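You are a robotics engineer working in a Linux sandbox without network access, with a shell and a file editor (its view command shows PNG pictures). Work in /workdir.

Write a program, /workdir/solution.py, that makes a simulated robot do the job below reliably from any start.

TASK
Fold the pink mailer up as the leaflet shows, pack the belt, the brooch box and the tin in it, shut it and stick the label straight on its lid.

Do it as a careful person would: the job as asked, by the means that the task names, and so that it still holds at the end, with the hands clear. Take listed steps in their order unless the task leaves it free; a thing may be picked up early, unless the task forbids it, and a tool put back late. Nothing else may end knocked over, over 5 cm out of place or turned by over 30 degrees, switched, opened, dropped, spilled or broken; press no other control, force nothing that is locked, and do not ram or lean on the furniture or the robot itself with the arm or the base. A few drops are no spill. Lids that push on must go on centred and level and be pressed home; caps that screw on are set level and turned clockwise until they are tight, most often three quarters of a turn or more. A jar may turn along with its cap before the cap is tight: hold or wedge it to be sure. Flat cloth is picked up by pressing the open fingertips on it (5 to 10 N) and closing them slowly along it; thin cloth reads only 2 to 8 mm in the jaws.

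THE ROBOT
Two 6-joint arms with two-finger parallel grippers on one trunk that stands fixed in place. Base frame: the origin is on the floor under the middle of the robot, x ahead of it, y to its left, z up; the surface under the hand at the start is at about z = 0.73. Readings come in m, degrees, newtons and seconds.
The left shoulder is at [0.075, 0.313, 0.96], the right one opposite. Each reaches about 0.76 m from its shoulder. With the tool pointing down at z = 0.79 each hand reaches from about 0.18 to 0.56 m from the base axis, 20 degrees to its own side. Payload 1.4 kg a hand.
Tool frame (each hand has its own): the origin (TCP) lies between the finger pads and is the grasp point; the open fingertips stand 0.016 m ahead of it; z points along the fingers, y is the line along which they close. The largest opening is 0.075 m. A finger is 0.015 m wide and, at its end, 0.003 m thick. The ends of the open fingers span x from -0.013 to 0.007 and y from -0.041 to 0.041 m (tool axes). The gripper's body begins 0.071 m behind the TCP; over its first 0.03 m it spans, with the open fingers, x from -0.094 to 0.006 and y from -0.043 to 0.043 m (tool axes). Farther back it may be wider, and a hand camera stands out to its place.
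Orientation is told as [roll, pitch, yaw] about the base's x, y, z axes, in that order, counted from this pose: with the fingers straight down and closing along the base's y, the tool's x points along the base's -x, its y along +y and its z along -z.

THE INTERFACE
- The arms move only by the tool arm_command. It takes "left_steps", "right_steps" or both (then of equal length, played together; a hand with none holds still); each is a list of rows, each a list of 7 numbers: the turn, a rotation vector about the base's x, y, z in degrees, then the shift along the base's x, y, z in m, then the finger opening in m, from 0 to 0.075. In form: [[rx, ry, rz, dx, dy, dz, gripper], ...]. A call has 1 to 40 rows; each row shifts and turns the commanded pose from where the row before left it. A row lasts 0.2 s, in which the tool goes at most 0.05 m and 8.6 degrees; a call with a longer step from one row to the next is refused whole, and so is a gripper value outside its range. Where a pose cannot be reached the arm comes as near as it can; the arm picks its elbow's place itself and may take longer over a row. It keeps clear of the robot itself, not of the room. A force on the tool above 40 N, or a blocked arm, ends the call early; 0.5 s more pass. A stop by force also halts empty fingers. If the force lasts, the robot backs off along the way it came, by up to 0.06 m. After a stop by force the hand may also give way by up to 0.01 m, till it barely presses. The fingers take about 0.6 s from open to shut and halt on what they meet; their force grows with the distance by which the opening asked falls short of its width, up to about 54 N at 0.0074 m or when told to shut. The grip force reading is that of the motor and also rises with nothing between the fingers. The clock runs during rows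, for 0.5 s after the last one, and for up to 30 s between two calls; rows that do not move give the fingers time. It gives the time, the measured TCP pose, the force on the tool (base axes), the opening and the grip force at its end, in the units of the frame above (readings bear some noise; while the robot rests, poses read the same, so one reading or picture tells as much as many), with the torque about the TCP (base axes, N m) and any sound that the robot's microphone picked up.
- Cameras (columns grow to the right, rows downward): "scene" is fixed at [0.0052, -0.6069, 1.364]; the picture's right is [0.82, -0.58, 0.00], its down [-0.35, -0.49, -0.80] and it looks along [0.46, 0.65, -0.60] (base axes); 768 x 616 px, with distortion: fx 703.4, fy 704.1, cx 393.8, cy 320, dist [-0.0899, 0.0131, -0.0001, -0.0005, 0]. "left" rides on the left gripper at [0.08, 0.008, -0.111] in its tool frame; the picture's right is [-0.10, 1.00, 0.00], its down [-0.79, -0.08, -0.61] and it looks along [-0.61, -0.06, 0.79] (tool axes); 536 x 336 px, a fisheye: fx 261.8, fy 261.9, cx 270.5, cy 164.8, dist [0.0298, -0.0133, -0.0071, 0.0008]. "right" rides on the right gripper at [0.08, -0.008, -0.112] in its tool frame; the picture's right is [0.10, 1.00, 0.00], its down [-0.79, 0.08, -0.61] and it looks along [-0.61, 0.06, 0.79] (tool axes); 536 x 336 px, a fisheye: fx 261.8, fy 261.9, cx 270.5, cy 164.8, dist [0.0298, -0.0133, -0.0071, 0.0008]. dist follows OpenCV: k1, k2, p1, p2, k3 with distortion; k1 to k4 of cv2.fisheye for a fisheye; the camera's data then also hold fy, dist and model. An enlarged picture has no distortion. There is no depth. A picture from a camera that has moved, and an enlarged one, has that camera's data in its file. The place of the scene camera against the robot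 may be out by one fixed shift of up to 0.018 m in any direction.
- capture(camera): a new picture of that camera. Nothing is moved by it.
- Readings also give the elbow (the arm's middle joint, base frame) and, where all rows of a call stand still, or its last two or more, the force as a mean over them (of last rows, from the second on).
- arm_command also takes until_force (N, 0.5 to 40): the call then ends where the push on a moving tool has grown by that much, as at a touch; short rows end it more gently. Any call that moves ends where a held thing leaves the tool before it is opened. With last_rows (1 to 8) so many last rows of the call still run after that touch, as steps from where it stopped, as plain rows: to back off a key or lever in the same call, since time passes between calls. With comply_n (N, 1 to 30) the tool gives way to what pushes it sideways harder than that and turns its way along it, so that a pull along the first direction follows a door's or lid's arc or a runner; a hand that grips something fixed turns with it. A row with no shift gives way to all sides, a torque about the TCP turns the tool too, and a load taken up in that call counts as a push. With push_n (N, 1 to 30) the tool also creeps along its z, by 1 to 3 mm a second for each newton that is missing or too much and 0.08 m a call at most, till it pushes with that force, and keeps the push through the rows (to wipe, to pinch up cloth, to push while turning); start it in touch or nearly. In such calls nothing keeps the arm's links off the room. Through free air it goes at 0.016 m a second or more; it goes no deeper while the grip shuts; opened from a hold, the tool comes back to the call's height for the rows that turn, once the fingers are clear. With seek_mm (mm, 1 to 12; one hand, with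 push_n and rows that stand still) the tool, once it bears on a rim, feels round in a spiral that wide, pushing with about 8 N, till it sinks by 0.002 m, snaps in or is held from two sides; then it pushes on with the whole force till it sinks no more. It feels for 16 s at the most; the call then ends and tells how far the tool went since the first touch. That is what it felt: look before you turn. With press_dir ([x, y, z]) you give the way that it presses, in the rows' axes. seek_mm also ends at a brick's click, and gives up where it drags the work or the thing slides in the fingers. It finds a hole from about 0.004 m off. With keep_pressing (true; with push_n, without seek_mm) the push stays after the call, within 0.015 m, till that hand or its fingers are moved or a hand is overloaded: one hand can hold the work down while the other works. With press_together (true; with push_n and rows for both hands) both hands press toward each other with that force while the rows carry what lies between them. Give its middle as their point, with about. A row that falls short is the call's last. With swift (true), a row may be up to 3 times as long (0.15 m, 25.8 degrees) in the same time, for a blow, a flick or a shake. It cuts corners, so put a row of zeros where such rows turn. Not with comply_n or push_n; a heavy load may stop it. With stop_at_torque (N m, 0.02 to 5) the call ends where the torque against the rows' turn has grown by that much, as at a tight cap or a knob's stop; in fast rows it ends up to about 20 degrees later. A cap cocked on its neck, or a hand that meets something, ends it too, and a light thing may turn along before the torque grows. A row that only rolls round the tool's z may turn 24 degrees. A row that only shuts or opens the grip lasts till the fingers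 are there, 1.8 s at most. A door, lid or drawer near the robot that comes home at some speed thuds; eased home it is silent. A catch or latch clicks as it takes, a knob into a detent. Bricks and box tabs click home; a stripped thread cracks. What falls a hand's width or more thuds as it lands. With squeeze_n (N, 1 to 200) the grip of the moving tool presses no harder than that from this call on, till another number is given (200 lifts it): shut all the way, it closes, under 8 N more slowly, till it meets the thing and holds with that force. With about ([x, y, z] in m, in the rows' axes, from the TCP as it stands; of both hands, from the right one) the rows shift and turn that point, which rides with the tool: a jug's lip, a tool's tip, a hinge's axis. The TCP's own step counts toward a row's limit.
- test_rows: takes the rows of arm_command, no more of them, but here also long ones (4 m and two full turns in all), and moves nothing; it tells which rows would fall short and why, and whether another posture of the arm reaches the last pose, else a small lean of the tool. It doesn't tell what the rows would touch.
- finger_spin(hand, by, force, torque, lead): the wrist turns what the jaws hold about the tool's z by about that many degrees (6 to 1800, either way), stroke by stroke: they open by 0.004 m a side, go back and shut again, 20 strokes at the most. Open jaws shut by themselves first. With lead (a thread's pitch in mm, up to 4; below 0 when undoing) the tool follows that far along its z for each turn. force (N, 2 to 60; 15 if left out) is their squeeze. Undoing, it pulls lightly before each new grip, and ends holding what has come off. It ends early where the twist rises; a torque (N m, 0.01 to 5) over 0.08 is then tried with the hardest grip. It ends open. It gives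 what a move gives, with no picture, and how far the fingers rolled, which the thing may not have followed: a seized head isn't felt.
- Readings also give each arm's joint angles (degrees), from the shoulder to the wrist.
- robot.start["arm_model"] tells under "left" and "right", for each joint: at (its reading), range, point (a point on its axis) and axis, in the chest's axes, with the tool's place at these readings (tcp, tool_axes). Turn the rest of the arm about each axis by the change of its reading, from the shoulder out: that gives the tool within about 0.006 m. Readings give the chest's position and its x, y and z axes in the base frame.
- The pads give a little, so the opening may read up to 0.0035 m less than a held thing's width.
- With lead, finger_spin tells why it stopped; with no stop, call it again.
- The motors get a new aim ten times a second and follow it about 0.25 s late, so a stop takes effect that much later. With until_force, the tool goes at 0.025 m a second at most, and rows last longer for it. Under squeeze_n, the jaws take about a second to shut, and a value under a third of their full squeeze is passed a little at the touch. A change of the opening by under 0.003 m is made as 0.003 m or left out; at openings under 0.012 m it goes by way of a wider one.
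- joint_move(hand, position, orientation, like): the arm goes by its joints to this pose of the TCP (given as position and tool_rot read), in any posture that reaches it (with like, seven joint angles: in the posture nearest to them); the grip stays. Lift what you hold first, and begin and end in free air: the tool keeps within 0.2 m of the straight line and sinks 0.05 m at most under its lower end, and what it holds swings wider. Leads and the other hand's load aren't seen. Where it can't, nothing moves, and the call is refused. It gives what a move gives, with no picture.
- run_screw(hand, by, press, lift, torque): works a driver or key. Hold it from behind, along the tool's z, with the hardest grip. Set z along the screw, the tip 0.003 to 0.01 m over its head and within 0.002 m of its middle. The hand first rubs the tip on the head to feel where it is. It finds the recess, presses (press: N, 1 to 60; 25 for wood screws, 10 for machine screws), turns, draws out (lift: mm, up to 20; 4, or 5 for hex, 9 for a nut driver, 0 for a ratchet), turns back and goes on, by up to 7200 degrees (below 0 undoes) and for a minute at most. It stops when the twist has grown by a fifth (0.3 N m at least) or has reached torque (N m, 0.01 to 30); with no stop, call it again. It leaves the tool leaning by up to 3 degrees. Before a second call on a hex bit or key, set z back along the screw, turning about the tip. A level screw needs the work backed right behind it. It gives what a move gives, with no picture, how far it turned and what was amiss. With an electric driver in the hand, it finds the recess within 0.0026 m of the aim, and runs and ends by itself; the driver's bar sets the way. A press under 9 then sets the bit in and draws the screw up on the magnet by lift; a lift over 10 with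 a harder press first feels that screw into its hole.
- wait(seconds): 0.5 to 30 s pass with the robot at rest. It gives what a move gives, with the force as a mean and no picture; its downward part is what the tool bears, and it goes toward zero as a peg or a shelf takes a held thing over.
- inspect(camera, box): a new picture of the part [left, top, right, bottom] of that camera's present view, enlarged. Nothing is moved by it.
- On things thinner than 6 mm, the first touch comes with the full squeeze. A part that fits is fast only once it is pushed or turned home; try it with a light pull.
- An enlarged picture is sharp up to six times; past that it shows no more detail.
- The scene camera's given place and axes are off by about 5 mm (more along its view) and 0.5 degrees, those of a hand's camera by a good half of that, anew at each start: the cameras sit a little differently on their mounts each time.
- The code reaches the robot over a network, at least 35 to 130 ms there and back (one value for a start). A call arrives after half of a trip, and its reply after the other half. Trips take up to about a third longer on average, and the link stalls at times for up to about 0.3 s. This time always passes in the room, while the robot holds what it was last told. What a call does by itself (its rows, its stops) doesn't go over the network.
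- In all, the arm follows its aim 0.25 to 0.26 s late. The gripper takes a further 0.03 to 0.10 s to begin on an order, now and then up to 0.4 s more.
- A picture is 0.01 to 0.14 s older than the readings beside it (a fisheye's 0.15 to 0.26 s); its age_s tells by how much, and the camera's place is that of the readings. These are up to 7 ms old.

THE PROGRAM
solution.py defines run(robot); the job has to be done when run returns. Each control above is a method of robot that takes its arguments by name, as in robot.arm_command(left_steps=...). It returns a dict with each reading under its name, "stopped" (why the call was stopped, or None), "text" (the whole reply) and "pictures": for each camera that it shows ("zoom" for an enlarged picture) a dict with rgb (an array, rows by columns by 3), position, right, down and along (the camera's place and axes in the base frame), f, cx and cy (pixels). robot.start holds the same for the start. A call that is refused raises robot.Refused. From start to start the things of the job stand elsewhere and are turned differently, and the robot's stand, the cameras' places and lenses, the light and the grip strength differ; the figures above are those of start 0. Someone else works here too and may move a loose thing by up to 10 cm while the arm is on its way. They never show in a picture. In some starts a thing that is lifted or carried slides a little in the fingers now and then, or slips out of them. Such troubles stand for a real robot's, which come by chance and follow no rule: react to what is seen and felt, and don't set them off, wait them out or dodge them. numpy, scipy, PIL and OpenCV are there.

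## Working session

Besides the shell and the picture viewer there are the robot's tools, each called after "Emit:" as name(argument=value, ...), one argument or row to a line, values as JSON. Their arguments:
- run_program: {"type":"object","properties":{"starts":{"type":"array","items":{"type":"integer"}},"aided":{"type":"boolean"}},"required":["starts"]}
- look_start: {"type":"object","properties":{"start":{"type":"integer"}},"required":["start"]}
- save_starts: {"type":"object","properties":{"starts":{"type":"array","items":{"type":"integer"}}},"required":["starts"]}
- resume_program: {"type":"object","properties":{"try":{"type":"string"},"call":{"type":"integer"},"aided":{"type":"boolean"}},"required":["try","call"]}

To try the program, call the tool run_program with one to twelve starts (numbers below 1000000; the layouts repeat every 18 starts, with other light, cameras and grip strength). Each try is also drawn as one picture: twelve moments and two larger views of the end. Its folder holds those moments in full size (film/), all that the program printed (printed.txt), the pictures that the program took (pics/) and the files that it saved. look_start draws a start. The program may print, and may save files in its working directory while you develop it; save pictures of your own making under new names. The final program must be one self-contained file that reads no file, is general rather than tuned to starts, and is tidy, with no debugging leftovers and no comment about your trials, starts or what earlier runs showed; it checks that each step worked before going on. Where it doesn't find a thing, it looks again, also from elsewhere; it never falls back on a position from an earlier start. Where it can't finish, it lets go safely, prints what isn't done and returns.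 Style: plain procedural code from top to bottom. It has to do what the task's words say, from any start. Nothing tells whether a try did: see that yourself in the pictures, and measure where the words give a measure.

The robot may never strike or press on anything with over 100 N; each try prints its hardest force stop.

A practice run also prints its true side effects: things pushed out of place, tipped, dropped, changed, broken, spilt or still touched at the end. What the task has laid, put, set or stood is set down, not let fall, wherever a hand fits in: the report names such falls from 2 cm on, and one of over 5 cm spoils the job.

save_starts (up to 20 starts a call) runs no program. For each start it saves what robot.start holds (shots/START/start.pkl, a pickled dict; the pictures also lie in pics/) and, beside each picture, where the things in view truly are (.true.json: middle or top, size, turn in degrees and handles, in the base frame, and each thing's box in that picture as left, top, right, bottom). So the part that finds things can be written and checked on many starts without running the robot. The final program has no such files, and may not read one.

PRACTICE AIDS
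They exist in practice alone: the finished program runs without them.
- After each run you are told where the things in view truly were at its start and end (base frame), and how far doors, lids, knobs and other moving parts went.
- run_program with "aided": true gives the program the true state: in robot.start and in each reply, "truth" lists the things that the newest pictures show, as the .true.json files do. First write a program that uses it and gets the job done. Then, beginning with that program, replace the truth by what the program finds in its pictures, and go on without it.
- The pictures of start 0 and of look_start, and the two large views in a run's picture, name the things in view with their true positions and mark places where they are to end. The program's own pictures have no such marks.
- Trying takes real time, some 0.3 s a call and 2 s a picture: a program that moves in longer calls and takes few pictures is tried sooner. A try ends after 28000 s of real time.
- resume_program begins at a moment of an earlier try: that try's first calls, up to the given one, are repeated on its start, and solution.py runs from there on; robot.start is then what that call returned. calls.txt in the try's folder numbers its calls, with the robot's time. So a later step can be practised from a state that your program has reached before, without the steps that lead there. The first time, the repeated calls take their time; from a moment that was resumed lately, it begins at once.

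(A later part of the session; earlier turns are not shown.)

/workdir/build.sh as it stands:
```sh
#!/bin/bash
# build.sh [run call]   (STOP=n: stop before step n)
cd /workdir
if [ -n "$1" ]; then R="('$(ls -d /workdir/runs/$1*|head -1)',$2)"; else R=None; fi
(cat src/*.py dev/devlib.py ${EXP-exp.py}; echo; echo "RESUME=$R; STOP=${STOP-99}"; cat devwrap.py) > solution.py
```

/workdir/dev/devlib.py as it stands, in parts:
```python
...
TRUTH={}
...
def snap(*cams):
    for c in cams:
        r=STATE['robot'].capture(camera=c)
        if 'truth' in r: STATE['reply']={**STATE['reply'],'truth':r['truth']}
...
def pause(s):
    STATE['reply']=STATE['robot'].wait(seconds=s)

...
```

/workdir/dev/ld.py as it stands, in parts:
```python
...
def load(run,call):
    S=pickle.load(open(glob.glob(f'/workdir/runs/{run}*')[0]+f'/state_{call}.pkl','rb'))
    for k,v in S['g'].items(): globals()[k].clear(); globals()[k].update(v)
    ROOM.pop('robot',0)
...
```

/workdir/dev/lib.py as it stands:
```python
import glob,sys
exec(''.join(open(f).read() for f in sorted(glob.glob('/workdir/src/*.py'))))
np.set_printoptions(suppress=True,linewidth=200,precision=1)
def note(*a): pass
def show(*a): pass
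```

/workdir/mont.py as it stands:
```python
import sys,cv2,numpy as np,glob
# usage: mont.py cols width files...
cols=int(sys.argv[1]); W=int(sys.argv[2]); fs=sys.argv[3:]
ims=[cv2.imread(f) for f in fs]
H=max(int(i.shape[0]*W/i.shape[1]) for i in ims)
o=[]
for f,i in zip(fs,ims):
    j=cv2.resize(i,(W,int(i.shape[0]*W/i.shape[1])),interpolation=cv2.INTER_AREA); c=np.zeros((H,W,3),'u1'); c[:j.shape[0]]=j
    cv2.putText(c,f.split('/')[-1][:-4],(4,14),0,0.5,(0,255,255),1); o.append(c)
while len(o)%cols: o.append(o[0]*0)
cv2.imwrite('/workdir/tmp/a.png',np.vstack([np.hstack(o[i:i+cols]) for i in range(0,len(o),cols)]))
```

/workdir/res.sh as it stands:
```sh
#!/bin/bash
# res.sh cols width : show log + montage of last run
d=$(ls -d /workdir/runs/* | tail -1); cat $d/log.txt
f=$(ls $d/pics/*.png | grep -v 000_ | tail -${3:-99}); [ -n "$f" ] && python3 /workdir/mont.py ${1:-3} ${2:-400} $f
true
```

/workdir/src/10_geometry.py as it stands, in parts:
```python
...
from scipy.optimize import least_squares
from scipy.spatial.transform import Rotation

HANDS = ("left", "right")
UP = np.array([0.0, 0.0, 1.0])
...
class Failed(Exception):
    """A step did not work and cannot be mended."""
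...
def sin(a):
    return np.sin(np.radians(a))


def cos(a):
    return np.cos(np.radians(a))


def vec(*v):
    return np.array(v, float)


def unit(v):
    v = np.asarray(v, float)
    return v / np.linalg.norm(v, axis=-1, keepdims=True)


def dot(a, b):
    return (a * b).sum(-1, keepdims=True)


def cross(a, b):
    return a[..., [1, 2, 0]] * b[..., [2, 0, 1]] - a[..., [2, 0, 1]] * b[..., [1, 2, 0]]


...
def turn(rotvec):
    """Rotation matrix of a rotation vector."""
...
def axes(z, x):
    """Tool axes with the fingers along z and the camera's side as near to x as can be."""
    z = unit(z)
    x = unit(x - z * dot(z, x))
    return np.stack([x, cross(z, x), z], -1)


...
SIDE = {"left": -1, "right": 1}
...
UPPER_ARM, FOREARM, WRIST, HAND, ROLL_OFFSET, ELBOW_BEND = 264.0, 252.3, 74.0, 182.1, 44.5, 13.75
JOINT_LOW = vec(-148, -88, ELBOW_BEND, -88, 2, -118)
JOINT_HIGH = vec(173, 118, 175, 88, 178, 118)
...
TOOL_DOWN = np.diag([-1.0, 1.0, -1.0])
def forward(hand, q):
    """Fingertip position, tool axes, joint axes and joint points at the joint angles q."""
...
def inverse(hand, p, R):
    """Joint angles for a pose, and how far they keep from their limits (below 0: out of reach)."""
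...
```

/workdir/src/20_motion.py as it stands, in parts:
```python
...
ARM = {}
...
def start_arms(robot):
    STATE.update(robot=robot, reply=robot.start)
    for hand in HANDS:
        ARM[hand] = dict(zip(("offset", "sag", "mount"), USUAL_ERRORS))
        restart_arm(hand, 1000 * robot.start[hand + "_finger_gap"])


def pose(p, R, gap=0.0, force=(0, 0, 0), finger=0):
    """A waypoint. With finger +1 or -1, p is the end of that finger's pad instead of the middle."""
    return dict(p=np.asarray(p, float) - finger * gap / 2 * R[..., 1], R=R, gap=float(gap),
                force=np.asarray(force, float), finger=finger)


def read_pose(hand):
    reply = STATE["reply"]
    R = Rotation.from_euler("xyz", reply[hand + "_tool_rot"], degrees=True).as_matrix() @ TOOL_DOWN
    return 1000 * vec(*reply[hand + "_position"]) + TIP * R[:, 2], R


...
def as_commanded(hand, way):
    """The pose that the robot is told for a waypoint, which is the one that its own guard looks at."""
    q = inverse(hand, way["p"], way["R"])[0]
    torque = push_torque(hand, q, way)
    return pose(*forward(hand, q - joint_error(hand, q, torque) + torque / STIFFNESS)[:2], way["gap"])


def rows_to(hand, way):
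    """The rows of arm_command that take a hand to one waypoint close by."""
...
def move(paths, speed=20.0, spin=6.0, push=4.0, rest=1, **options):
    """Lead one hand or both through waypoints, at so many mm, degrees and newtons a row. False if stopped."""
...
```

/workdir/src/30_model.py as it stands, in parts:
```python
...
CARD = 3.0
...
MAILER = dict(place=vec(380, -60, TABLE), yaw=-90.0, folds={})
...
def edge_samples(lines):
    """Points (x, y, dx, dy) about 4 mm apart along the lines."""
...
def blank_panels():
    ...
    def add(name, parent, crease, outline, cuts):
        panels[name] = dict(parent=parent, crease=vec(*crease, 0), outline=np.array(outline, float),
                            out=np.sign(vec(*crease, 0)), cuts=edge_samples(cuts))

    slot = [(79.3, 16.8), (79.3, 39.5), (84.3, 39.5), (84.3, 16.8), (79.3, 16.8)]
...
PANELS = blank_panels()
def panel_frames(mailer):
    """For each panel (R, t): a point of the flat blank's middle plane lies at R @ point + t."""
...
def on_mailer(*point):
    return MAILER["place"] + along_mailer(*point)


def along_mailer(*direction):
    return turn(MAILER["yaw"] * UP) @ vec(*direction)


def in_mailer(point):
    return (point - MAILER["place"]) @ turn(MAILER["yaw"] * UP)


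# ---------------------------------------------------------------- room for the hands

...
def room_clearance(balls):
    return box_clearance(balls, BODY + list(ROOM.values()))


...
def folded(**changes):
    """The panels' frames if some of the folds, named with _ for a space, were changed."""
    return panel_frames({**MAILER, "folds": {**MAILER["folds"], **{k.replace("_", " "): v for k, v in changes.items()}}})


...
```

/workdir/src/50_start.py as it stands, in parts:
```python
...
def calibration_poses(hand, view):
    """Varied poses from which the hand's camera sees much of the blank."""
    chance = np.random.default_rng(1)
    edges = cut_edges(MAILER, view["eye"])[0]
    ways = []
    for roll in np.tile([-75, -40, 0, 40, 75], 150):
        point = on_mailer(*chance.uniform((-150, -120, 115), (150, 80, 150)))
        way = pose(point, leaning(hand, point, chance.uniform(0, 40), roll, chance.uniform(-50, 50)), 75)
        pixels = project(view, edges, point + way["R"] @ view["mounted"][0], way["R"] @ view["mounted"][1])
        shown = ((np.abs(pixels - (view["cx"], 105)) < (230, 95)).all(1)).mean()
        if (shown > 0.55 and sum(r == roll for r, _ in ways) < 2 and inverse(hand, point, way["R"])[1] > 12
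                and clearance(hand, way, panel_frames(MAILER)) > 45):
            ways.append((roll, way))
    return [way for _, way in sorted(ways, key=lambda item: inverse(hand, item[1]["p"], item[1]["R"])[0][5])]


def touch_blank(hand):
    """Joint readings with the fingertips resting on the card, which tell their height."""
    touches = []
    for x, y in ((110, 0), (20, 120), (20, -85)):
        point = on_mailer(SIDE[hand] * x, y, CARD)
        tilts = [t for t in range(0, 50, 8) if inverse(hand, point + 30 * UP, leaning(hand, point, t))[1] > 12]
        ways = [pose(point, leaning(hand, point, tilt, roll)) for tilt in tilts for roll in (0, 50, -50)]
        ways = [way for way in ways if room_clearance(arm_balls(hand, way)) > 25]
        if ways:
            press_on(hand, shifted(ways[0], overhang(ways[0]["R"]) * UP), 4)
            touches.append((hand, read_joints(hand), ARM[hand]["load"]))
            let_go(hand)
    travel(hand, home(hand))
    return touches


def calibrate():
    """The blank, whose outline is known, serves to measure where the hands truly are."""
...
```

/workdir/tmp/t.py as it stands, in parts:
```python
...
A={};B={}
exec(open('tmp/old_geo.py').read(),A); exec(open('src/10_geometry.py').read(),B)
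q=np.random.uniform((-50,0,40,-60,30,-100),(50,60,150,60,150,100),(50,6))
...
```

```bash
cd /workdir && python3 - <<'E'
s=open('src/30_model.py').read()
s=s.replace('''        panels[name] = dict(parent=parent, crease=vec(*crease, 0), outline=np.array(outline, float),
                            out=np.sign(vec(*crease, 0)), cuts=edge_samples(cuts))
''','''        panels[name] = dict(parent=parent, crease=vec(*crease, 0), outline=np.array(outline, float),
                            out=np.sign(vec(*crease, 0)), cuts=edge_samples(cuts), hull=ConvexHull(outline).equations)
''')
a=s.index('# ---------------------------------------------------------------- room for the hands')
s=s[:a]+'''def folded(changes=()):
    """The panels' frames as they are, or as they would be with some folds changed."""
    return panel_frames({**MAILER, "folds": {**MAILER["folds"], **dict(changes)}})


# ---------------------------------------------------------------- room for the hands

def gripper_balls():
    """Rows (x, y, z, radius, finger) that roughly fill the shut gripper, from its fingertips."""
    balls = []
    for z, half in ((-3, 1.6), (-10, 2.3), (-19, 3.4), (-30, 5), (-42, 7.5), (-55, 10.5), (-70, 13.5)):
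        far = np.interp(-z, (0, 51, 71), (-6, -55, -94))
        for x in np.linspace(6 - half, far + half, 2 + int((6 - far) / 18)):
            balls += [(x, s * half, z, half, s) for s in (1, -1)]
    balls += [(x, y, -102, 17, 0) for x in (-9, -33, -56, -79) for y in (-27, 0, 27)]
    balls += [(-ROLL_OFFSET, 0, z, 36, 0) for z in (-130, -155, -182)]
    balls += [(x, 0, -140, 12, 0) for x in (5, 30, 55)] + [(84, 0, -135, 24, 0)]
    return np.array(balls)


GRIPPER = gripper_balls()
RADII = np.r_[GRIPPER[:, 3], [46] * 5]
# The room that each ball should keep from the card, which the fingertips are meant to touch.
CARD_ROOM = np.r_[np.minimum(-0.22 * GRIPPER[:, 2] - 3, 18), [18] * 5]
# Boxes are (middle, yaw, half size).
BODY = [(vec(0, 0, 829), 0.0, vec(155, 480, 21)), (vec(60, 300, 900), 0.0, vec(55, 55, 70)),
        (vec(60, -300, 900), 0.0, vec(55, 55, 70))]
ROOM = {}


def arm_balls(hand, way):
    """Middles of the balls round the gripper, the wrist and the forearm."""
    local = GRIPPER[:, :3] + np.outer(GRIPPER[:, 4], (0, way["gap"] / 2, 0))
    joints = forward(hand, inverse(hand, way["p"], way["R"])[0])[3][..., 2:5, :]
    links = vec([0, 0.5, 0.5], [0, 1, 0], [0.2, 0.8, 0], [0.4, 0.6, 0], [0.6, 0.4, 0]) @ joints
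    return np.concatenate([way["p"][..., None, :] + local @ way["R"].swapaxes(-1, -2), links], -2)


def box_gaps(balls, boxes):
    return np.min([np.linalg.norm(np.maximum(np.abs((balls - middle) @ turn(yaw * UP)) - half, 0), axis=-1)
                   for middle, yaw, half in boxes], 0) - RADII


def hand_gaps(balls, others):
    squares = dot(balls, balls) + dot(others, others)[:, 0] - 2 * balls @ others.T
    return (np.sqrt(np.abs(squares)) - RADII).min(-1) - RADII


def card_gaps(balls, frames):
    least = balls[..., 2] - MAILER["place"][2]
    for name, (R, t) in frames.items():
        hull, local = PANELS[name]["hull"], (balls - t) @ R
        aside = np.maximum((local[..., :2] @ hull[:, :2].T + hull[:, 2]).max(-1), 0)
        least = np.minimum(least, np.hypot(aside, local[..., 2]) - CARD / 2)
    return least - RADII


def other(hand):
    return HANDS[1 - HANDS.index(hand)]


def room_gaps(hand, way, beside):
    """For each ball, how far it keeps from the robot, the things about and the other hand's poses beside it."""
    order = as_commanded(hand, way)
    balls, told = arm_balls(hand, way), arm_balls(hand, order)
    gaps = [box_gaps(balls, BODY + list(ROOM.values())), box_gaps(told, BODY)]
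    for theirs in beside:
        gaps += [hand_gaps(balls, arm_balls(other(hand), theirs)) - 6,
                 hand_gaps(told, arm_balls(other(hand), as_commanded(other(hand), theirs)))]
    return np.min(gaps, 0)


def crowding(hand, way, shapes, beside=None):
    """How short of room a pose is, or each of an array of them; infinite if it cannot be taken."""
    order = as_commanded(hand, way)
    joints = np.minimum(inverse(hand, way["p"], way["R"])[1], inverse(hand, order["p"], order["R"])[1])
    short = 20 - room_gaps(hand, way, [ARM[other(hand)]["aim"]] if beside is None else beside)
    balls = arm_balls(hand, way)
    for frames in shapes:
        short = np.maximum(short, CARD_ROOM - card_gaps(balls, frames))
    short = np.maximum(np.concatenate([short, 24 - 2 * joints[..., None]], -1), 0)
    return np.where(short.max(-1) < 18, short.max(-1) ** 2 + 0.2 * (short ** 2).sum(-1), np.inf)


def roomiest(hand, paths, shapes=None, beside=None):
    """Of several paths, the first with enough room, or else the one with the most."""
    best, least = None, np.inf
    for path in paths:
        cost = max(crowding(hand, way, [folded()] if shapes is None else shapes, beside) for way in path)
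        if cost < least:
            best, least = path, cost
        if least < 40:
            break
    note("room", hand, least)  #dev
    if best is None:
        raise Failed(f"there is no room for the {hand} hand to work")
    return best


def home(hand, gap=0.0):
    return pose(vec(250, -380 * SIDE[hand], 940), TOOL_DOWN, gap)


def clearance(hand, way):
    """How far an arm keeps from everything."""
    return np.minimum(card_gaps(arm_balls(hand, way), folded()), room_gaps(hand, way, [ARM[other(hand)]["aim"]])).min(-1)


def travel(hand, goal, rest=1):
    """Go through free air to a pose, by a detour if the straight way in the joints is not clear."""
    start = ARM[hand]["aim"]
    (first, _), (last, margin), (away, _) = (inverse(hand, w["p"], w["R"]) for w in (start, goal, home(hand)))
    if margin < 0:
        raise Failed(f"a place is out of the {hand} arm's reach")
    ends = [(w["p"], min(clearance(hand, w), 25) - 3) for w in (start, goal)]
    chance = np.random.default_rng(0)
    for attempt in range(400):
        pull = min(attempt / 16, 1)
        vias = [q + pull * chance.uniform(0, 1) * (away - q) * (1, 1, 1, 1, 1, chance.uniform(0, 1))
                + pull * chance.normal(0, 8, 6) for q in (first, last)]
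        corners = [first] + [np.clip(q, JOINT_LOW + 3, JOINT_HIGH - 3) for q in vias if attempt] + [last]
        joints = np.vstack([np.linspace(a, b, int(np.abs((b - a) / vec(4, 4, 4, 7, 7, 8)).max()) + 2)[1:]
                            for a, b in zip(corners[:-1], corners[1:])])
        p, R = forward(hand, joints)[:2]
        needed = np.minimum(22, np.minimum(*(c + 0.15 * np.linalg.norm(p - end, axis=1) for end, c in ends)))
        if (clearance(hand, pose(p, R, goal["gap"])) > needed).all():
            if not move({hand: [pose(a, b, goal["gap"]) for a, b in zip(p, R)]}, speed=45, spin=8.3, rest=rest):
                raise Failed(f"the {hand} arm met something on its way")
            return
    raise Failed(f"there is no free way for the {hand} arm")


# ---------------------------------------------------------------- how to hold the hand along a stroke

def all_stances():
    """Tool axes in the mailer's frame, about 15 degrees apart, from straight down to nearly level."""
    stances = []
    for tilt, step in ((0, 360), (12, 45), (23, 30), (34, 15), (45, 15), (56, 15), (66, 15)):
        for heading in range(0, 360, step):
            lean = turn(tilt * cross(vec(cos(heading), sin(heading), 0), UP))
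            stances += [lean @ turn(spin * UP) @ TOOL_DOWN for spin in range(0, 360, 15)]
    return np.array(stances)


STANCES = all_stances()
CAMERA_SIDE, JAW_LINE, POINTING = STANCES.transpose(2, 0, 1)


def knot(point, push=(0, 0, 0), folds=(), force=(0, 0, 0), gap=0.0, finger=0, only=True):
    """A place, in the mailer's frame, where a fingertip touches the card while it pushes one way."""
    return dict(point=vec(*point), push=vec(*push), shapes=[folded(f) for f in (folds if isinstance(folds, list) else [folds])],
                force=vec(*force), gap=gap, finger=finger, only=np.broadcast_to(only, len(STANCES)))


def knot_pose(k, stance):
    """The fingertip stands back from the card by what it measures that way."""
    back = np.abs(k["push"] @ STANCES[stance]) @ (4.5, 1.5 if k["finger"] else 3.0, 0)
    return pose(MAILER["place"] + (k["point"] - back[..., None] * k["push"]) @ turn(MAILER["yaw"] * UP).T,
                turn(MAILER["yaw"] * UP) @ STANCES[stance], k["gap"], along_mailer(*k["force"]), k["finger"])


def knot_costs(hand, k, beside=None):
    """The stances that can be taken at a knot, how short of room they are, and their joint angles."""
    stances = np.flatnonzero(k["only"])
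    way = knot_pose(k, stances)
    q, margin = inverse(hand, way["p"], way["R"])
    stances, q = stances[margin > 3], q[margin > 3]
    cost = crowding(hand, knot_pose(k, stances), k["shapes"], beside)
    best = np.argsort(cost)[:min(500, np.isfinite(cost).sum())]
    return stances[best], cost[best], q[best]


def plan(hand, knots, beside=None):
    """Waypoints through the knots, with the hand turned so that it has room and turns little."""
    layers = []
    for k in knots:
        stances, cost, q = knot_costs(hand, k, beside)
        before = None
        if layers and len(stances):
            last, total, last_q, _ = layers[-1]
            cosines = (STANCES[stances].reshape(-1, 9) @ STANCES[last].reshape(-1, 9).T - 1) / 2
            swing = np.degrees(np.arccos(np.clip(cosines, -1, 1)))
            steps = total + np.where((swing < 25) & (np.abs(q[:, None] - last_q).max(2) < 45), 0.1 * swing ** 2, np.inf)
            before, cost = steps.argmin(1), cost + steps.min(1)
        if not np.isfinite(cost).any():
            note("no plan at", len(layers), k["point"], len(stances))  #dev
            raise Failed(f"there is no room for the {hand} hand to work")
        layers.append((stances, cost, q, before))
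    ways, choice = [], layers[-1][1].argmin()
    note("plan", hand, layers[-1][1].min())  #dev
    for k, (stances, _, _, before) in zip(knots[::-1], layers[::-1]):
        ways.insert(0, knot_pose(k, stances[choice]))
        choice = None if before is None else before[choice]
    return ways
'''
open('src/30_model.py','w').write(s)
s=open('src/10_geometry.py').read()
s=s.replace("from scipy.spatial.transform","from scipy.spatial import ConvexHull\nfrom scipy.spatial.transform")
open('src/10_geometry.py','w').write(s)
s=open('src/50_start.py').read()
s=s.replace("clearance(hand, way, panel_frames(MAILER)) > 45","clearance(hand, way) > 45").replace("if room_clearance(arm_balls(hand, way)) > 25]","if room_gaps(hand, way, []).min() > 25]")
open('src/50_start.py','w').write(s)
E
cat > src/60_moves.py <<'E'


# ---------------------------------------------------------------- ways of handling the card

def tool(z, x):
    """Tool axes from directions in the mailer's frame."""
    return axes(along_mailer(*z), along_mailer(*x))


def slanted(tilt, heading, roll=0.0):
    """Tool axes that point down and, by the tilt, along a heading in the mailer's frame (0 is X, 90 is Y)."""
    out = vec(cos(heading), sin(heading), 0)
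    R = tool(sin(tilt) * out - cos(tilt) * UP, -out)
    return turn(roll * R[:, 2]) @ R


def overhang(R, thickness=3.0):
    """How far the lowest corner of a fingertip lies under the middle of its end."""
    return 4.0 * abs(R[2, 0]) + thickness * abs(R[2, 1])


def shifted(way, shift=(0, 0, 0), **changes):
    return {**way, "p": way["p"] + shift, **changes}


def slack(way, rise=0.0):
    return shifted(way, rise * UP, force=np.zeros(3))


def land(hand, way):
    """From above a place, come down gently and then press as the waypoint says."""
    move({hand: slack(way, 5)}, speed=8, rest=0)
    move({hand: [slack(way, -1.5), shifted(way, force=-4 * UP)]}, speed=1.5, push=1, rest=0)
    return move({hand: way}, push=3)


def press_on(hand, way, force):
    travel(hand, slack(way, 25), rest=0)
    land(hand, shifted(way, force=-force * UP))
    show(hand, "press")  #dev


def let_go(hand, rise=25):
    way = ARM[hand]["aim"]
    move({hand: [slack(way), slack(way, 8), slack(way, rise)]}, speed=10, rest=0)


def hold(hand, spots, beside, folds, force=18.0, gaps=(60, 40, 0)):
    """Press the mailer down at one of some spots, out of the way of the other hand and of the coming folds."""
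    best, least = None, np.inf
    for rank, gap in enumerate(gaps):
        level = (np.abs(JAW_LINE[:, 2]) < 0.02) | (gap == 0)
        for x, y in spots:
            k = knot((x, y, CARD), -UP, [{}, *folds], -force * UP, gap, only=level & (POINTING[:, 2] < -0.55))
            stances, cost, _ = knot_costs(hand, k, beside)
            way = knot_pose(k, stances)
            cost = cost + crowding(hand, slack(way, 25), k["shapes"][:1], beside[:1]) + 60 * rank
            cost = cost + 0.01 * np.degrees(np.arccos(-POINTING[stances, 2])) ** 2
            if len(cost) and cost.min() < least:
                best, least = knot_pose(k, stances[cost.argmin()]), cost.min()
    note("hold", hand, least)  #dev
    if best is None:
        raise Failed(f"there is no room for the {hand} hand to hold the mailer")
    press_on(hand, best, force)
E
cat > dev/explain.py <<'E'
def describe(w):
    z=w['R'][:,2]@turn(MAILER['yaw']*UP); x=w['R'][:,0]@turn(MAILER['yaw']*UP)
    return f"p{in_mailer(w['p']).round()} tilt{np.degrees(np.arccos(-z[2])):.0f} head{np.degrees(np.arctan2(z[1],z[0])):.0f} cam{np.degrees(np.arctan2(x[1],x[0])):.0f} gap{w['gap']:.0f}"
def terms(hand,w,shapes,beside=None):
    o=as_commanded(hand,w); b=arm_balls(hand,w); beside=[ARM[other(hand)]['aim']] if beside is None else beside
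    c=np.max([CARD_ROOM-card_gaps(b,f) for f in shapes],0) if shapes else np.zeros(1)
    return f"ik{min(inverse(hand,w['p'],w['R'])[1],inverse(hand,o['p'],o['R'])[1]):.0f} room{room_gaps(hand,w,[]).min():.0f} +hands{room_gaps(hand,w,beside).min():.0f} cardshort{c.max():.0f}@{GRIPPER[min(c.argmax(),len(GRIPPER)-1),:3].round()}"
import os
V=os.environ.get('V')
_plan=plan
def plan(hand,knots,beside=None):
    ways=_plan(hand,knots,beside)
    for i,(k,w) in enumerate(zip(knots,ways)):
        if V or i in(0,len(ways)-1): print('   ',i,describe(w),terms(hand,w,k['shapes'],beside))
    return ways
_press_on=press_on
def press_on(hand,way,force):
    print('    press',describe(way),terms(hand,way,[folded()])); _press_on(hand,way,force)
_roomiest=roomiest
def roomiest(hand,paths,shapes=None,beside=None):
    paths=list(paths); sh=[folded()] if shapes is None else shapes
    try: p=_roomiest(hand,paths,shapes,beside); show=[p]
    except Failed: p=None; show=paths[:6]
    for q in show:
        w=max(q,key=lambda w:crowding(hand,w,sh,beside)); print('    worst',describe(w),terms(hand,w,sh,beside))
    if p is None: sys.exit()
    return p
E
cat > dev/dry.py <<'E'
# dry run of exp.py's STEPS: python3 dev/dry.py RUN CALL [last]  (from a saved state)  or  x y yaw first ; V=1 lists all knots
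import sys
exec(open('/workdir/dev/lib.py').read())
import pickle
def note(*a):
    if a and a[0] in('room','plan','hold','no plan at'): print(' ',*[round(x) if isinstance(x,float) and x<1e9 else x for x in a])
def closeup(*a): pass
sync=tipzoom=use_truth=snap=pause=closeup
tstr=lambda:''
T0={}; TRUTH={}
exec(open('/workdir/exp.py').read())
exec(open('/workdir/dev/explain.py').read())
class Rb:
    start=pickle.load(open('/workdir/shots/16/start.pkl','rb'))
def send(rows,**o):
    w={h:ARM[h]['aim'] for h in HANDS}
    v=min(room_gaps(h,w[h],[w[other(h)]]).min() for h in rows)
    if v<3: print('  !!',list(rows),[in_mailer(w[h]['p']) for h in rows],round(v))
    return True
def settle(h): pass
def true_pose(h): return (ARM[h]['aim']['p'],ARM[h]['aim']['R']) if 'aim' in ARM[h] else read_pose(h)
def read_gap(h): return ARM[h]['aim']['gap'] if 'aim' in ARM[h] else 75
def relook(*a): pass
last=99
if sys.argv[1][0]=='0' or int(sys.argv[1])<200:
    S=pickle.load(open(glob.glob(f'/workdir/runs/{sys.argv[1]}*')[0]+f'/state_{sys.argv[2]}.pkl','rb')); first=S['i']
    for k,v in S['g'].items(): globals()[k].clear(); globals()[k].update(v)
    ROOM.pop('robot',0)
    if len(sys.argv)>3: last=int(sys.argv[3])
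else:
    start_arms(Rb()); first=int(sys.argv[4]) if len(sys.argv)>4 else 1
    MAILER.update(place=vec(float(sys.argv[1]),float(sys.argv[2]),730),yaw=float(sys.argv[3]))
    for h in HANDS: rows_to(h,home(h))
import time
for s in STEPS[first:last]:
    t=time.time(); print('--',s.__name__)
    try: s()
    except Failed as e: print('FAILED',e); break
    if time.time()-t>8: print('  (%.0f s)'%(time.time()-t))
E
cat > exp.py <<'E'
def pry_path(point,normal,side,top,chord,away=4.0,down=16.0,lean=4.0):
    point,normal=on_mailer(*point,0),along_mailer(*unit(normal),0)
    R=axes(-cos(2.3)*UP-sin(2.3)*normal,side*cross(normal,UP))
    A=-int(np.sign(normal@R[:,1])); heel=point+(away-75)*normal+CARD*UP; hinge=cross(normal,UP)
    def at(lift=0,gap=75,F=0,H=0,share=1,angle=0,**k):
        return dict(pose(heel+lift*UP,turn(angle*hinge)@R,gap,-F*UP-H*normal,A),finger=A*share,**k)
    g=75-away
    return [at(25),at(5),at(F=down,share=0.3),at(gap=g,F=down,H=lean,share=0.3,shut=chord-6),*(at(gap=g-a/12,F=down+2+a/4,H=lean,angle=a,shut=chord-6) for a in np.arange(0,top+1,4.0))]
def pry(hand,point,normal,chord,top=28,squeeze=12,**how):
    path=roomiest(hand,[pry_path(point,normal,s,top,chord,**how) for s in (1,-1)]); A=path[0]['finger']
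    travel(hand,path[0],rest=0); move({hand:path[1]},speed=8); settle(hand)
    land(hand,path[2]); show(hand,'land',-A)
    move({hand:path[3]},speed=2,rest=4,squeeze_n=squeeze)
    move({hand:path[4:]},spin=3); snap(hand); show(hand,f'up {read_gap(hand):.1f}',-A)
    ok=read_gap(hand)>chord-2
    w=shifted(path[-1],shut=75); u=shifted(w,force=np.zeros(3))
    move({hand:[w,w,u,shifted(u,8*UP),dict(path[0],p=path[0]['p']+top*0.7*UP)]},speed=8,push=6,squeeze_n=200)
    return ok
def blade(p,psi,s):
    return tool((-s*cos(p)*cos(psi),cos(p)*sin(psi),-sin(p)),(0,-1,0))
def back_path(s,p,psi,p1,psi1,r1):
    def at(th,X,F=0.7):
        r=np.interp(th,(0,30,120,138),(186,188,178,r1)); R=blade(np.interp(th,(50,130),(p,p1)),np.interp(th,(50,130),(psi,psi1)),s)
        return pose(on_mailer(s*X,54+r*cos(th),max(6,r*sin(th))),R,0,F*along_mailer(0,-sin(th),cos(th)))
    w=at(0,95,F=0)
    return [shifted(w,30*UP),w,at(0,56,F=0),at(10,54),at(20,50)]+[at(th,45) for th in (*range(30,131,10),138)]+[at(142,45,2),at(146,45,3)]
def raise_back(hand):
    s=SIDE[hand]; o=other(hand)
    path=roomiest(hand,[back_path(s,p,psi,p1,psi1,r1) for r1 in (85,105,125) for p in (24,28,32) for psi in (15,25,35) for p1,psi1 in ((55,0),(50,15),(65,15))],shapes=[],beside=[])
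    travel(hand,path[0],rest=0)
    hold(o,[(0,-10),(-s*30,-10)],path[:12:3]+path[11:12],[{'back wall':a,'lid':6} for a in (70,86)],force=16)
    move({hand:path[1]},speed=6); settle(hand)
    move({hand:path[2]},speed=4); show(hand,'under')
    move({hand:path[3:12]},speed=10); closeup(); show(hand,'first')
    move({hand:[slack(w) for w in path[11:4:-1]]},speed=12); closeup(); show(hand,'eased')
    let_go(o); MAILER['folds']['back wall']=45
    hold(o,[(-s*170,0),(-s*150,0)],path[6::3]+path[-1:],[{'back wall':a} for a in (70,90,110,125,140,150)],force=16)
    for a,b in((6,12),(12,16),(16,19)):
        move({hand:path[a:b]},speed=10); closeup(); show(hand,'sweep')
    pause(5); closeup(); show(hand,'dwelt')
    back=[slack(w) for w in path[:8:-1]]
    move({hand:back+[shifted(back[-1],along_mailer(s*70,0,20))]},speed=12)
    let_go(o); MAILER['folds']['back wall']=85
    travel(o,home(o))
def front_path(x,tilt,swing,side,top=152):
    R=slanted(tilt,90+swing,90*side); B=int(np.sign(R[:,1]@along_mailer(0,-1,0)))
    down=unit(along_mailer(0,sin(tilt),-cos(tilt)))
    def at(th,away=0,radial=0,along=0):
        out,ahead=along_mailer(0,-cos(th),sin(th)),along_mailer(0,sin(th),cos(th))
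        edge=on_mailer(x,-54,1.5)+60.7*out-1.5*ahead
        depth=np.interp(th,(9,45),(9.5,16))
        p=edge+depth*(down if th<90-tilt else -out)+away*along_mailer(0,-1,0)
        return pose(p,slanted(tilt+np.interp(th,(90,140),(0,14)),90+swing,90*side),np.interp(th,(60,100),(75,30)),-radial*out+along*ahead,B)
    w=at(9,12)
    return [shifted(w,25*UP),w,at(9,1),at(9,0,5)]+[at(th,0,np.interp(th,(20,45),(4,0)),2.5) for th in (*range(15,top-4,6),top)]
def raise_front(hand):
    s=SIDE[hand]; o=other(hand)
    path=roomiest(hand,[front_path(25*s,t,sw*s,side) for t in (25,20,16) for sw in (0,15) for side in (1,-1)],beside=[])
    travel(hand,path[0],rest=0)
    hold(o,[(10*s,30),(-10*s,30)],path[::4]+path[-1:],[{'front wall':a} for a in (90,120,142)],force=20,gaps=(0,))
    move({hand:path[1]},speed=5); settle(hand); f=path[0]['finger']
    move({hand:path[2:4]},speed=3,push=2); snap(hand); show(hand,'touch',f)
    for a,b in ((4,7),(7,12),(12,20),(20,99)):
        move({hand:path[a:b]},speed=6); snap(hand); show(hand,'sweep',f)
    pause(5); closeup(); show(hand,'dwelt',f)
    back=[slack(w) for w in path[:12:-1]]
    move({hand:back+[shifted(back[-1],45*UP)]},speed=10)
    let_go(o); MAILER['folds']['front wall']=87
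    travel(o,home(o))
def pinch_front(hand):
    s=SIDE[hand]
    def path(x,tilt):
        w=pose(on_mailer(s*x,-54,36),slanted(tilt,90+90*s),45)
        return [shifted(w,45*UP),w]
    p=roomiest(hand,[path(x,t) for t in (38,30,22) for x in (38,30)])
    travel(hand,p[0],rest=0); move({hand:p[1]},speed=10); settle(hand)
    move({hand:shifted(p[1],gap=3.0,shut=0)},rest=3,squeeze_n=200); closeup(); show(hand,f'pinched {read_gap(hand):.1f}')
    MAILER['folds']['front wall']=90
def unpinch(hand):
    w=ARM[hand]['aim']; w=pose(w['p'],w['R'],30)
    move({hand:[w,w,shifted(w,50*UP)]},speed=12,rest=0)
def fold_ear(hand,end,top=158):
    s=SIDE[hand]; name=f'{hand} {end} ear'; e=1 if end=='back' else -1
    R,t=folded()[end+' wall']; M=turn(MAILER['yaw']*UP)
    hinge=in_mailer(R@vec(85*s,e*78,0)+t); X=vec(s,0,0); N=R[:,2]@M
    def at(a,r=37,away=0,F=1.2,rise=0,shape=None):
        out,push=cos(a)*X+sin(a)*N,-sin(a)*X+cos(a)*N
        return knot(hinge+r*out-(1.5+away)*push+rise*UP,push,{name:a if shape is None else shape},F*push)
    knots=[at(0,66,12,0),at(0,52,12,0),at(0,38,10,0)]+[at(a) for a in np.linspace(0,top,12)]
    path=plan(hand,knots)
    travel(hand,path[0],rest=0); move({hand:path[1:3]},speed=8,rest=0)
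    move({hand:path[3:9]},speed=8); closeup(); show(hand,'ear')
    move({hand:path[9:]},speed=8); pause(3); closeup(); show(hand,'ear')
    back=[slack(w) for w in path[:6:-1]]
    move({hand:back+[shifted(back[-1],along_mailer(s*25,0,15))]},speed=12,rest=0)
    MAILER['folds'][name]=88; closeup(); show(hand,'left ear')
L,Rr='left','right'
def s_cal(): calibrate(); sync()
def s_pryfront():
    ROOM['feeder']=(vec(453,-326,767),-121,vec(62,62,40))
    for i in range(3):
        ok=pry(Rr,(35,-114.7),(0,-1),61,24); sync()
        if ok: break
def s_front():
    raise_front(Rr); travel(Rr,home(Rr)); sync()
def s_pryback():
    for i in range(3):
        ok=pry(L,(-99,111.6),(0,1),58,28 if i else 20); sync()
        if ok and i: break
def s_back():
    raise_back(L); travel(L,home(L)); sync()
def s_rears():
    pinch_front(L); sync(); fold_ear(Rr,'front'); fold_ear(Rr,'back'); travel(Rr,home(Rr)); unpinch(L); travel(L,home(L)); sync()
def s_lears():
    pinch_front(Rr); sync(); fold_ear(L,'front'); fold_ear(L,'back'); travel(L,home(L)); sync()
STEPS=[s_cal,s_pryfront,s_front,s_pryback,s_back,s_rears,s_lears]
E
V=1 python3 dev/dry.py 036 206
```

```text
-- s_pryback
  room left 0.0
    worst p[-99.  78.  26.] tilt2 head-90 cam180 gap75 ik26 room184 +hands184 cardshort-26@[-7.  2. -3.]
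  room left 0.0
    worst p[-99.  78.  26.] tilt2 head-90 cam180 gap75 ik26 room184 +hands184 cardshort-26@[-7.  2. -3.]
-- s_back
  room left 0.0
    worst p[-95. 240.  36.] tilt66 head15 cam-78 gap0 ik31 room242 +hands242 cardshort0@[ 4.  2. -3.]
  hold right 94
    press p[ 30. -10.   4.] tilt12 head180 cam-0 gap40 ik57 room76 +hands76 cardshort5@[ -8.  14. -70.]
  hold right 134
    press p[170.  -0.   6.] tilt34 head120 cam170 gap0 ik14 room31 +hands31 cardshort-2@[-79. -14. -70.]
-- s_rears
  room left 0.0
    worst p[-38. -54.  81.] tilt38 head-0 cam-180 gap45 ik53 room95 +hands95 cardshort-24@[ 4. -2. -3.]
  plan right 25
    0 p[151. -72.  26.] tilt34 head150 cam-146 gap0 ik20 room34 +hands34 cardshort-24@[ 4.  2. -3.]
    1 p[137. -72.  26.] tilt34 head150 cam-146 gap0 ik18 room34 +hands34 cardshort-16@[-7.  2. -3.]
    2 p[123. -70.  26.] tilt34 head150 cam-146 gap0 ik18 room35 +hands35 cardshort-8@[-13.   2. -10.]
    3 p[122. -60.  26.] tilt34 head150 cam-146 gap0 ik20 room46 +hands46 cardshort1@[ -9.   3. -19.]
    4 p[122. -50.  26.] tilt34 head150 cam-146 gap0 ik22 room39 +hands39 cardshort-2@[-13.   2. -10.]
    5 p[120. -40.  26.] tilt34 head150 cam-146 gap0 ik24 room32 +hands32 cardshort-3@[-7.  2. -3.]
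    6 p[115. -32.  26.] tilt34 head150 cam-146 gap0 ik26 room29 +hands29 cardshort-4@[ 4.  2. -3.]
    7 p[109. -26.  26.] tilt34 head150 cam-146 gap0 ik27 room27 +hands27 cardshort-3@[ 4.  2. -3.]
    8 p[102. -21.  26.] tilt34 head150 cam-146 gap0 ik28 room26 +hands26 cardshort-3@[ 4.  2. -3.]
    9 p[ 94. -17.  26.] tilt34 head150 cam-146 gap0 ik29 room28 +hands28 cardshort-3@[ 4.  2. -3.]
    10 p[ 84. -17.  26.] tilt34 head150 cam-146 gap0 ik29 room31 +hands31 cardshort-2@[ 4.  2. -3.]
    11 p[ 75. -18.  26.] tilt34 head150 cam-146 gap0 ik28 room37 +hands37 cardshort-2@[ 4.  2. -3.]
    12 p[ 66. -21.  26.] tilt34 head165 cam-145 gap0 ik36 room27 +hands27 cardshort-2@[ 4. -2. -3.]
    13 p[ 59. -27.  26.] tilt34 head180 cam-145 gap0 ik44 room23 +hands23 cardshort-2@[ 4. -2. -3.]
    14 p[ 53. -34.  26.] tilt34 head-165 cam-147 gap0 ik51 room25 +hands25 cardshort0@[ -79.   27. -102.]
  plan right 255
    0 p[151.  71.  24.] tilt56 head105 cam-3 gap0 ik17 room18 +hands18 cardshort3@[-21.   3. -19.]
    1 p[137.  72.  24.] tilt56 head120 cam1 gap0 ik19 room15 +hands15 cardshort4@[-21.   3. -19.]
    2 p[123.  70.  24.] tilt56 head120 cam1 gap0 ik19 room24 +hands24 cardshort6@[-21.  -3. -19.]
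    3 p[122.  60.  25.] tilt56 head120 cam1 gap0 ik17 room33 +hands33 cardshort1@[  4.  -2. -10.]
    4 p[122.  52.  26.] tilt56 head120 cam1 gap0 ik15 room40 +hands40 cardshort2@[ -5.  -2. -10.]
    5 p[120.  43.  27.] tilt56 head120 cam1 gap0 ik13 room47 +hands47 cardshort2@[  3.  -3. -19.]
    6 p[116.  36.  27.] tilt56 head135 cam1 gap0 ik16 room34 +hands34 cardshort4@[ -9.   3. -19.]
    7 p[110.  29.  28.] tilt56 head135 cam1 gap0 ik14 room43 +hands43 cardshort3@[ -9.   3. -19.]
    8 p[103.  23.  28.] tilt56 head135 cam1 gap0 ik13 room52 +hands52 cardshort3@[-13.   2. -10.]
    9 p[93. 20. 29.] tilt56 head150 cam16 gap0 ik19 room19 +hands19 cardshort1@[-13.   2. -10.]
    10 p[83. 19. 29.] tilt56 head150 cam16 gap0 ik19 room25 +hands25 cardshort-1@[-13.   2. -10.]
    11 p[74. 21. 29.] tilt45 head150 cam9 gap0 ik26 room29 +hands29 cardshort-0@[-13.  -2. -10.]
    12 p[66. 24. 28.] tilt45 head150 cam9 gap0 ik27 room30 +hands30 cardshort1@[ -2.   8. -42.]
    13 p[58. 30. 28.] tilt45 head150 cam9 gap0 ik29 room29 +hands29 cardshort0@[ -4.  10. -55.]
    14 p[52. 38. 27.] tilt45 head150 cam9 gap0 ik31 room25 +hands25 cardshort-1@[  -9.  -27. -102.]
  (10 s)
-- s_lears
  room right 0.0
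    worst p[ 38. -54.  81.] tilt38 head180 cam-0 gap45 ik37 room95 +hands95 cardshort-30@[ 4.  2. -3.]
  plan left 17
    0 p[-151.  -72.   26.] tilt34 head0 cam-35 gap0 ik30 room75 +hands75 cardshort-16@[-79.  14. -70.]
    1 p[-137.  -72.   26.] tilt34 head0 cam-35 gap0 ik30 room75 +hands75 cardshort-12@[  1.  -5. -30.]
    2 p[-123.  -70.   26.] tilt34 head0 cam-35 gap0 ik27 room77 +hands77 cardshort-2@[ -9.  -5. -30.]
    3 p[-122.  -60.   26.] tilt34 head0 cam-35 gap0 ik28 room86 +hands86 cardshort2@[ -9.  -3. -19.]
    4 p[-122.  -50.   26.] tilt34 head0 cam-35 gap0 ik29 room94 +hands94 cardshort1@[ -9.  -3. -19.]
    5 p[-120.  -40.   26.] tilt34 head0 cam-35 gap0 ik30 room103 +hands103 cardshort-1@[  3.  -3. -19.]
    6 p[-115.  -32.   26.] tilt34 head0 cam-35 gap0 ik29 room110 +hands110 cardshort-3@[  3.  -3. -19.]
    7 p[-110.  -26.   26.] tilt34 head0 cam-35 gap0 ik29 room116 +hands105 cardshort-3@[ 4. -2. -3.]
    8 p[-102.  -21.   26.] tilt34 head0 cam-35 gap0 ik28 room121 +hands98 cardshort-3@[ 4. -2. -3.]
    9 p[-93. -17.  26.] tilt34 head0 cam-35 gap0 ik27 room124 +hands90 cardshort-3@[ 4. -2. -3.]
    10 p[-84. -17.  26.] tilt34 head0 cam-35 gap0 ik25 room125 +hands81 cardshort-3@[ 4. -2. -3.]
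    11 p[-74. -18.  26.] tilt34 head0 cam-35 gap0 ik23 room124 +hands72 cardshort-2@[ 4. -2. -3.]
    12 p[-66. -21.  26.] tilt34 head0 cam-35 gap0 ik22 room121 +hands64 cardshort-2@[ 4.  2. -3.]
    13 p[-59. -27.  26.] tilt34 head0 cam-35 gap0 ik20 room116 +hands58 cardshort-2@[ 4.  2. -3.]
    14 p[-53. -34.  26.] tilt34 head-15 cam-33 gap0 ik22 room133 +hands54 cardshort0@[ -79.  -27. -102.]
  plan left 40
    0 p[-151.   74.   24.] tilt66 head30 cam-60 gap0 ik26 room106 +hands106 cardshort-6@[  -9.   27. -102.]
    1 p[-137.   74.   24.] tilt66 head30 cam-60 gap0 ik24 room107 +hands107 cardshort-6@[  -9.   27. -102.]
    2 p[-123.   72.   24.] tilt66 head30 cam-60 gap0 ik23 room105 +hands105 cardshort1@[  3.  -3. -19.]
    3 p[-122.   62.   25.] tilt66 head30 cam-60 gap0 ik21 room91 +hands91 cardshort1@[  4.  -2. -10.]
    4 p[-122.   53.   26.] tilt66 head30 cam-60 gap0 ik19 room81 +hands81 cardshort3@[  3.  -3. -19.]
    5 p[-120.   44.   26.] tilt66 head30 cam-60 gap0 ik17 room73 +hands73 cardshort1@[  3.  -3. -19.]
    6 p[-116.   36.   27.] tilt66 head30 cam-60 gap0 ik15 room65 +hands65 cardshort-1@[  4.  -2. -10.]
    7 p[-110.   28.   28.] tilt66 head30 cam-60 gap0 ik13 room59 +hands59 cardshort-2@[ 4. -2. -3.]
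    8 p[-102.   23.   28.] tilt66 head30 cam-60 gap0 ik12 room55 +hands55 cardshort-3@[ 4. -2. -3.]
    9 p[-92.  20.  29.] tilt66 head30 cam-60 gap0 ik11 room53 +hands53 cardshort-4@[ 4. -2. -3.]
    10 p[-82.  19.  29.] tilt66 head30 cam-60 gap0 ik11 room54 +hands54 cardshort-4@[ 4. -2. -3.]
    11 p[-72.  21.  28.] tilt66 head30 cam-60 gap0 ik12 room58 +hands58 cardshort-4@[ 4. -2. -3.]
    12 p[-64.  25.  28.] tilt66 head30 cam-60 gap0 ik13 room62 +hands62 cardshort-1@[ -2.  -8. -42.]
    13 p[-58.  31.  28.] tilt66 head30 cam-60 gap0 ik15 room68 +hands68 cardshort-3@[ -2.   8. -42.]
    14 p[-53.  38.  27.] tilt66 head30 cam-60 gap0 ik16 room75 +hands75 cardshort3@[ -56.  -27. -102.]
```

```bash
cd /workdir && sed -i "s/for a in (70,90,110,125,140,150)\],force=16)/for a in (70,90,110,125,140,150)],force=16,gaps=(60,45))/; s/hold(o,\[(-s\*170,0),(-s\*150,0)\]/hold(o,[(-s*170,0),(-s*150,0),(-s*160,-15),(-s*185,-10)]/" exp.py && python3 dev/dry.py 036 206 5 | tail -4; ./build.sh 036 206
```

```text
  hold right 94
    press p[ 30. -10.   4.] tilt12 head180 cam-0 gap40 ik57 room76 +hands76 cardshort5@[ -8.  14. -70.]
  hold right 38
    press p[185. -10.   6.] tilt45 head135 cam-45 gap60 ik16 room17 +hands17 cardshort-0@[  84.    0. -135.]
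```

Emit:
resume_program(
  try="036_start13",
  call=206,
  aided=true,
)

```text
start 13: the program ran to its end; ended at 388 s after 106 calls; force stops 0; side effects: none; picture: runs/037_start13/film.png
truly, at the start (base frame, m): pink mailer middle [0.347, -0.066, 0.731], turned -88.0 degrees; belt middle [0.309, 0.276, 0.744], turned -87.0 degrees; pink mailer inside top [0.351, -0.066, 0.733], turned -88.0 degrees; brooch box middle [0.389, 0.281, 0.744], turned -83.0 degrees; tin middle [0.469, 0.285, 0.744], turned -87.0 degrees; label middle [0.414, -0.302, 0.805], turned -121.0 degrees; pink mailer front wall middle [0.263, -0.068, 0.731], turned to 0.0 degrees (shut 90.0, open 0.0); pink mailer back wall middle [0.432, -0.064, 0.731], turned to -0.0 degrees (shut 90.0, open 0.0); pink mailer right outer wall middle [0.35, -0.185, 0.731], turned to -0.0 degrees (shut 90.0, open 0.0); pink mailer right front ear middle [0.267, -0.177, 0.731], turned to -0.0 degrees (shut 90.0, open 0.0); pink mailer left outer wall middle [0.344, 0.053, 0.731], turned to -0.0 degrees (shut 90.0, open 0.0); pink mailer left front ear middle [0.261, 0.041, 0.731], turned to -0.0 degrees (shut 90.0, open 0.0); pink mailer right wall top middle [0.351, -0.219, 0.731], turned to 0.0 degrees (shut 90.0, open 0.0); pink mailer right back ear middle [0.433, -0.172, 0.731], turned to 0.0 degrees (shut 90.0, open 0.0); pink mailer left back ear middle [0.427, 0.045, 0.731], turned to 0.0 degrees (shut 90.0, open 0.0); pink mailer left wall top middle [0.343, 0.087, 0.731], turned to 0.0 degrees (shut 90.0, open 0.0)
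truly, at the end (base frame, m): pink mailer middle [0.348, -0.068, 0.732], turned -88.0 degrees; belt middle [0.309, 0.276, 0.744], turned -87.0 degrees; pink mailer inside top [0.352, -0.068, 0.733], turned -88.0 degrees; brooch box middle [0.389, 0.281, 0.744], turned -83.0 degrees; tin middle [0.469, 0.285, 0.744], turned -87.0 degrees; label middle [0.414, -0.302, 0.805], turned -121.0 degrees; pink mailer right inner wall middle [0.356, -0.254, 0.732], turned to 0.4 degrees (shut 90.0, open 0.0); order tray middle [0.389, 0.281, 0.736], turned -87.0 degrees; pink mailer right front ear middle [0.294, -0.179, 0.76], turned to -0.9 degrees (shut 90.0, open 0.0); label feeder middle [0.453, -0.326, 0.767], turned -121.0 degrees; pink mailer right wall top middle [0.355, -0.221, 0.732], turned to -0.4 degrees (shut 90.0, open 0.0); pink mailer right lid wing middle [0.424, -0.164, 0.844], turned to 0.0 degrees (shut 90.0, open 0.0); pink mailer right outer wall middle [0.353, -0.187, 0.732], turned to -0.0 degrees (shut 90.0, open 0.0); pink mailer right back ear middle [0.412, -0.174, 0.76], turned to -1.3 degrees (shut 90.0, open 0.0); pink mailer left inner wall middle [0.341, 0.118, 0.732], turned to -0.0 degrees (shut 90.0, open 0.0); pink mailer tuck flap middle [0.431, -0.065, 0.922], turned to 1.4 degrees (shut 90.0, open 0.0)
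truly, parts that move: pink mailer front wall turns from 90 (shut) to 0 (open) degrees: 0 at the start, 0 to 140.3 on the way, 81.8 at the end; pink mailer back wall turns from 90 (shut) to 0 (open) degrees: -0 at the start, -0 to 139.7 on the way, 80.2 at the end; pink mailer right outer wall turns from 90 (shut) to 0 (open) degrees: -0 at the start, -0 to 2.5 on the way, -0 at the end; pink mailer right front ear turns from 90 (shut) to 0 (open) degrees: -0 at the start, -11.2 to -0 on the way, -0.9 at the end; pink mailer left outer wall turns from 90 (shut) to 0 (open) degrees: -0 at the start, -0 to 1.1 on the way, 0 at the end; pink mailer left front ear turns from 90 (shut) to 0 (open) degrees: -0 at the start, -11.2 to -0 on the way, -0.9 at the end; pink mailer right wall top turns from 90 (shut) to 0 (open) degrees: 0 at the start, -0.4 to 0.4 on the way, -0.4 at the end; pink mailer right back ear turns from 90 (shut) to 0 (open) degrees: 0 at the start, -1.3 to 0.2 on the way, -1.3 at the end
FAILED Failed('there is no room for the left hand to work')
```

```bash
cd /workdir && ./res.sh 5 320
```

```text
206 ===== 3 s_pryback
206 room left 0.0
218 settle left 3 [-0.1 -1.6 -1.6]
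224 land l aim [-99.  115.5  -0. ] is [-98.2 117.    0.3] M[349 -67 732] -88 t0 fw=82 lfe=-1
229 up 66.1 l aim [-99.  106.7  24.1] is [-96.7 106.4  24.8] M[351 -67 733] -88 t1 bw=24 fw=82 lbe=4 lfe=-1 low=1
232 sync M[351 -67 735] -88 t3 bw=5 fw=82 lbe=1 lfe=-1 l=-2
232 room left 0.0
242 settle left 3 [-0.5  0.4  0.1]
248 land l aim [-99.  115.5  -0. ] is [-99.  116.3  -0.1] M[351 -67 732] -88 t0 bw=1 fw=82 lbe=1 lfe=-1 llw=-1 l=-1
253 up 62.3 l aim [-99.  102.5  32.8] is [-97.5 100.7  32.3] M[351 -67 733] -88 t1 bw=36 fw=82 lbe=4 lfe=-1 llw=-1 low=1
256 sync M[352 -67 739] -88 t8 bw=9 fw=82 lbe=1 lfe=-1 llw=-1 l=-1
256 ===== 4 s_back
256 room left 0.0
258 hold right 90.4
266 press r aim [ 30.  -10.    3.9] is [ 29.7 -10.3   4.5] M[351 -67 731] -88 t0 bw=9 fw=82 llw=-1 l=-2 rfe=-1
274 settle left 3 [-0.6 -0.2  0.3]
276 under l aim [-56. 240.   6.] is [-56.6 244.7   9.4] M[351 -67 731] -88 t0 bw=9 fw=82 llw=-1 l=-1 rfe=-1
279 first l aim [-45.   54.  181.3] is [-58.8  89.  170.2] M[350 -67 731] -87 t0 bw=75 fw=82 llw=-1 l=9 rfe=-1 tf=1
282 eased l aim [-45.  216.8  94. ] is [-44.7 217.3  93.9] M[350 -67 731] -87 t0 bw=39 fw=82 llw=-1 l=1 rfe=-1 tf=2
284 hold right 74.8
292 press r aim [185.  -10.    6.2] is [185.8 -10.    6.3] M[349 -68 732] -88 t0 lbe=1 llw=-1 l=1 rfe=-1 tf=2
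295 sweep l aim [-45.   54.  181.3] is [-44.6  54.6 178.8] M[349 -68 738] -88 t3 llw=-1 l=7 rfe=-1 riw=1 row=2 tf=2
298 sweep l aim [-45.  -27.2  96.8] is [-40.7 -24.1  97.2] M[349 -68 732] -88 t0 fw=82 lfe=-1 llw=-1 l=7 rfe=-1 tf=1
301 sweep l aim [-45.  -16.5  47.5] is [-37.7  -5.4  52.5] M[349 -68 732] -88 t0 bw=139 fw=82 lbe=-4 lfe=-1 llw=-1 l=7 rfe=-1
303 dwelt l aim [-45.  -16.5  47.5] is [-38.3  -6.6  51.9] M[349 -68 732] -88 t0 bw=140 fw=82 lbe=-7 lfe=-1 llw=-1 l=7 rfe=-1
312 sync M[348 -68 732] -88 t0 rbe=-1 rfe=-1 tf=1
312 ===== 5 s_rears
312 room left inf
312 EXC   File "solution.py", line 1164, in s_rears
    pinch_front(L); sync(); fold_ear(Rr,'front'); fold_ear(Rr,'back'); travel(Rr,home(Rr)); unpinch(L); travel(L,home(L)); sync()
    ~~~~~~~~~~~^^^
  File "solution.py", line 1126, in pinch_front
    p=roomiest(hand,[path(x,t) for t in (38,30,22) for x in (38,30)])
  File "solution.py", line 517, in roomiest
    raise Failed(f"there is no room for the {hand} hand to work")
<run_path>.Failed: there is no room for the left hand to work
```

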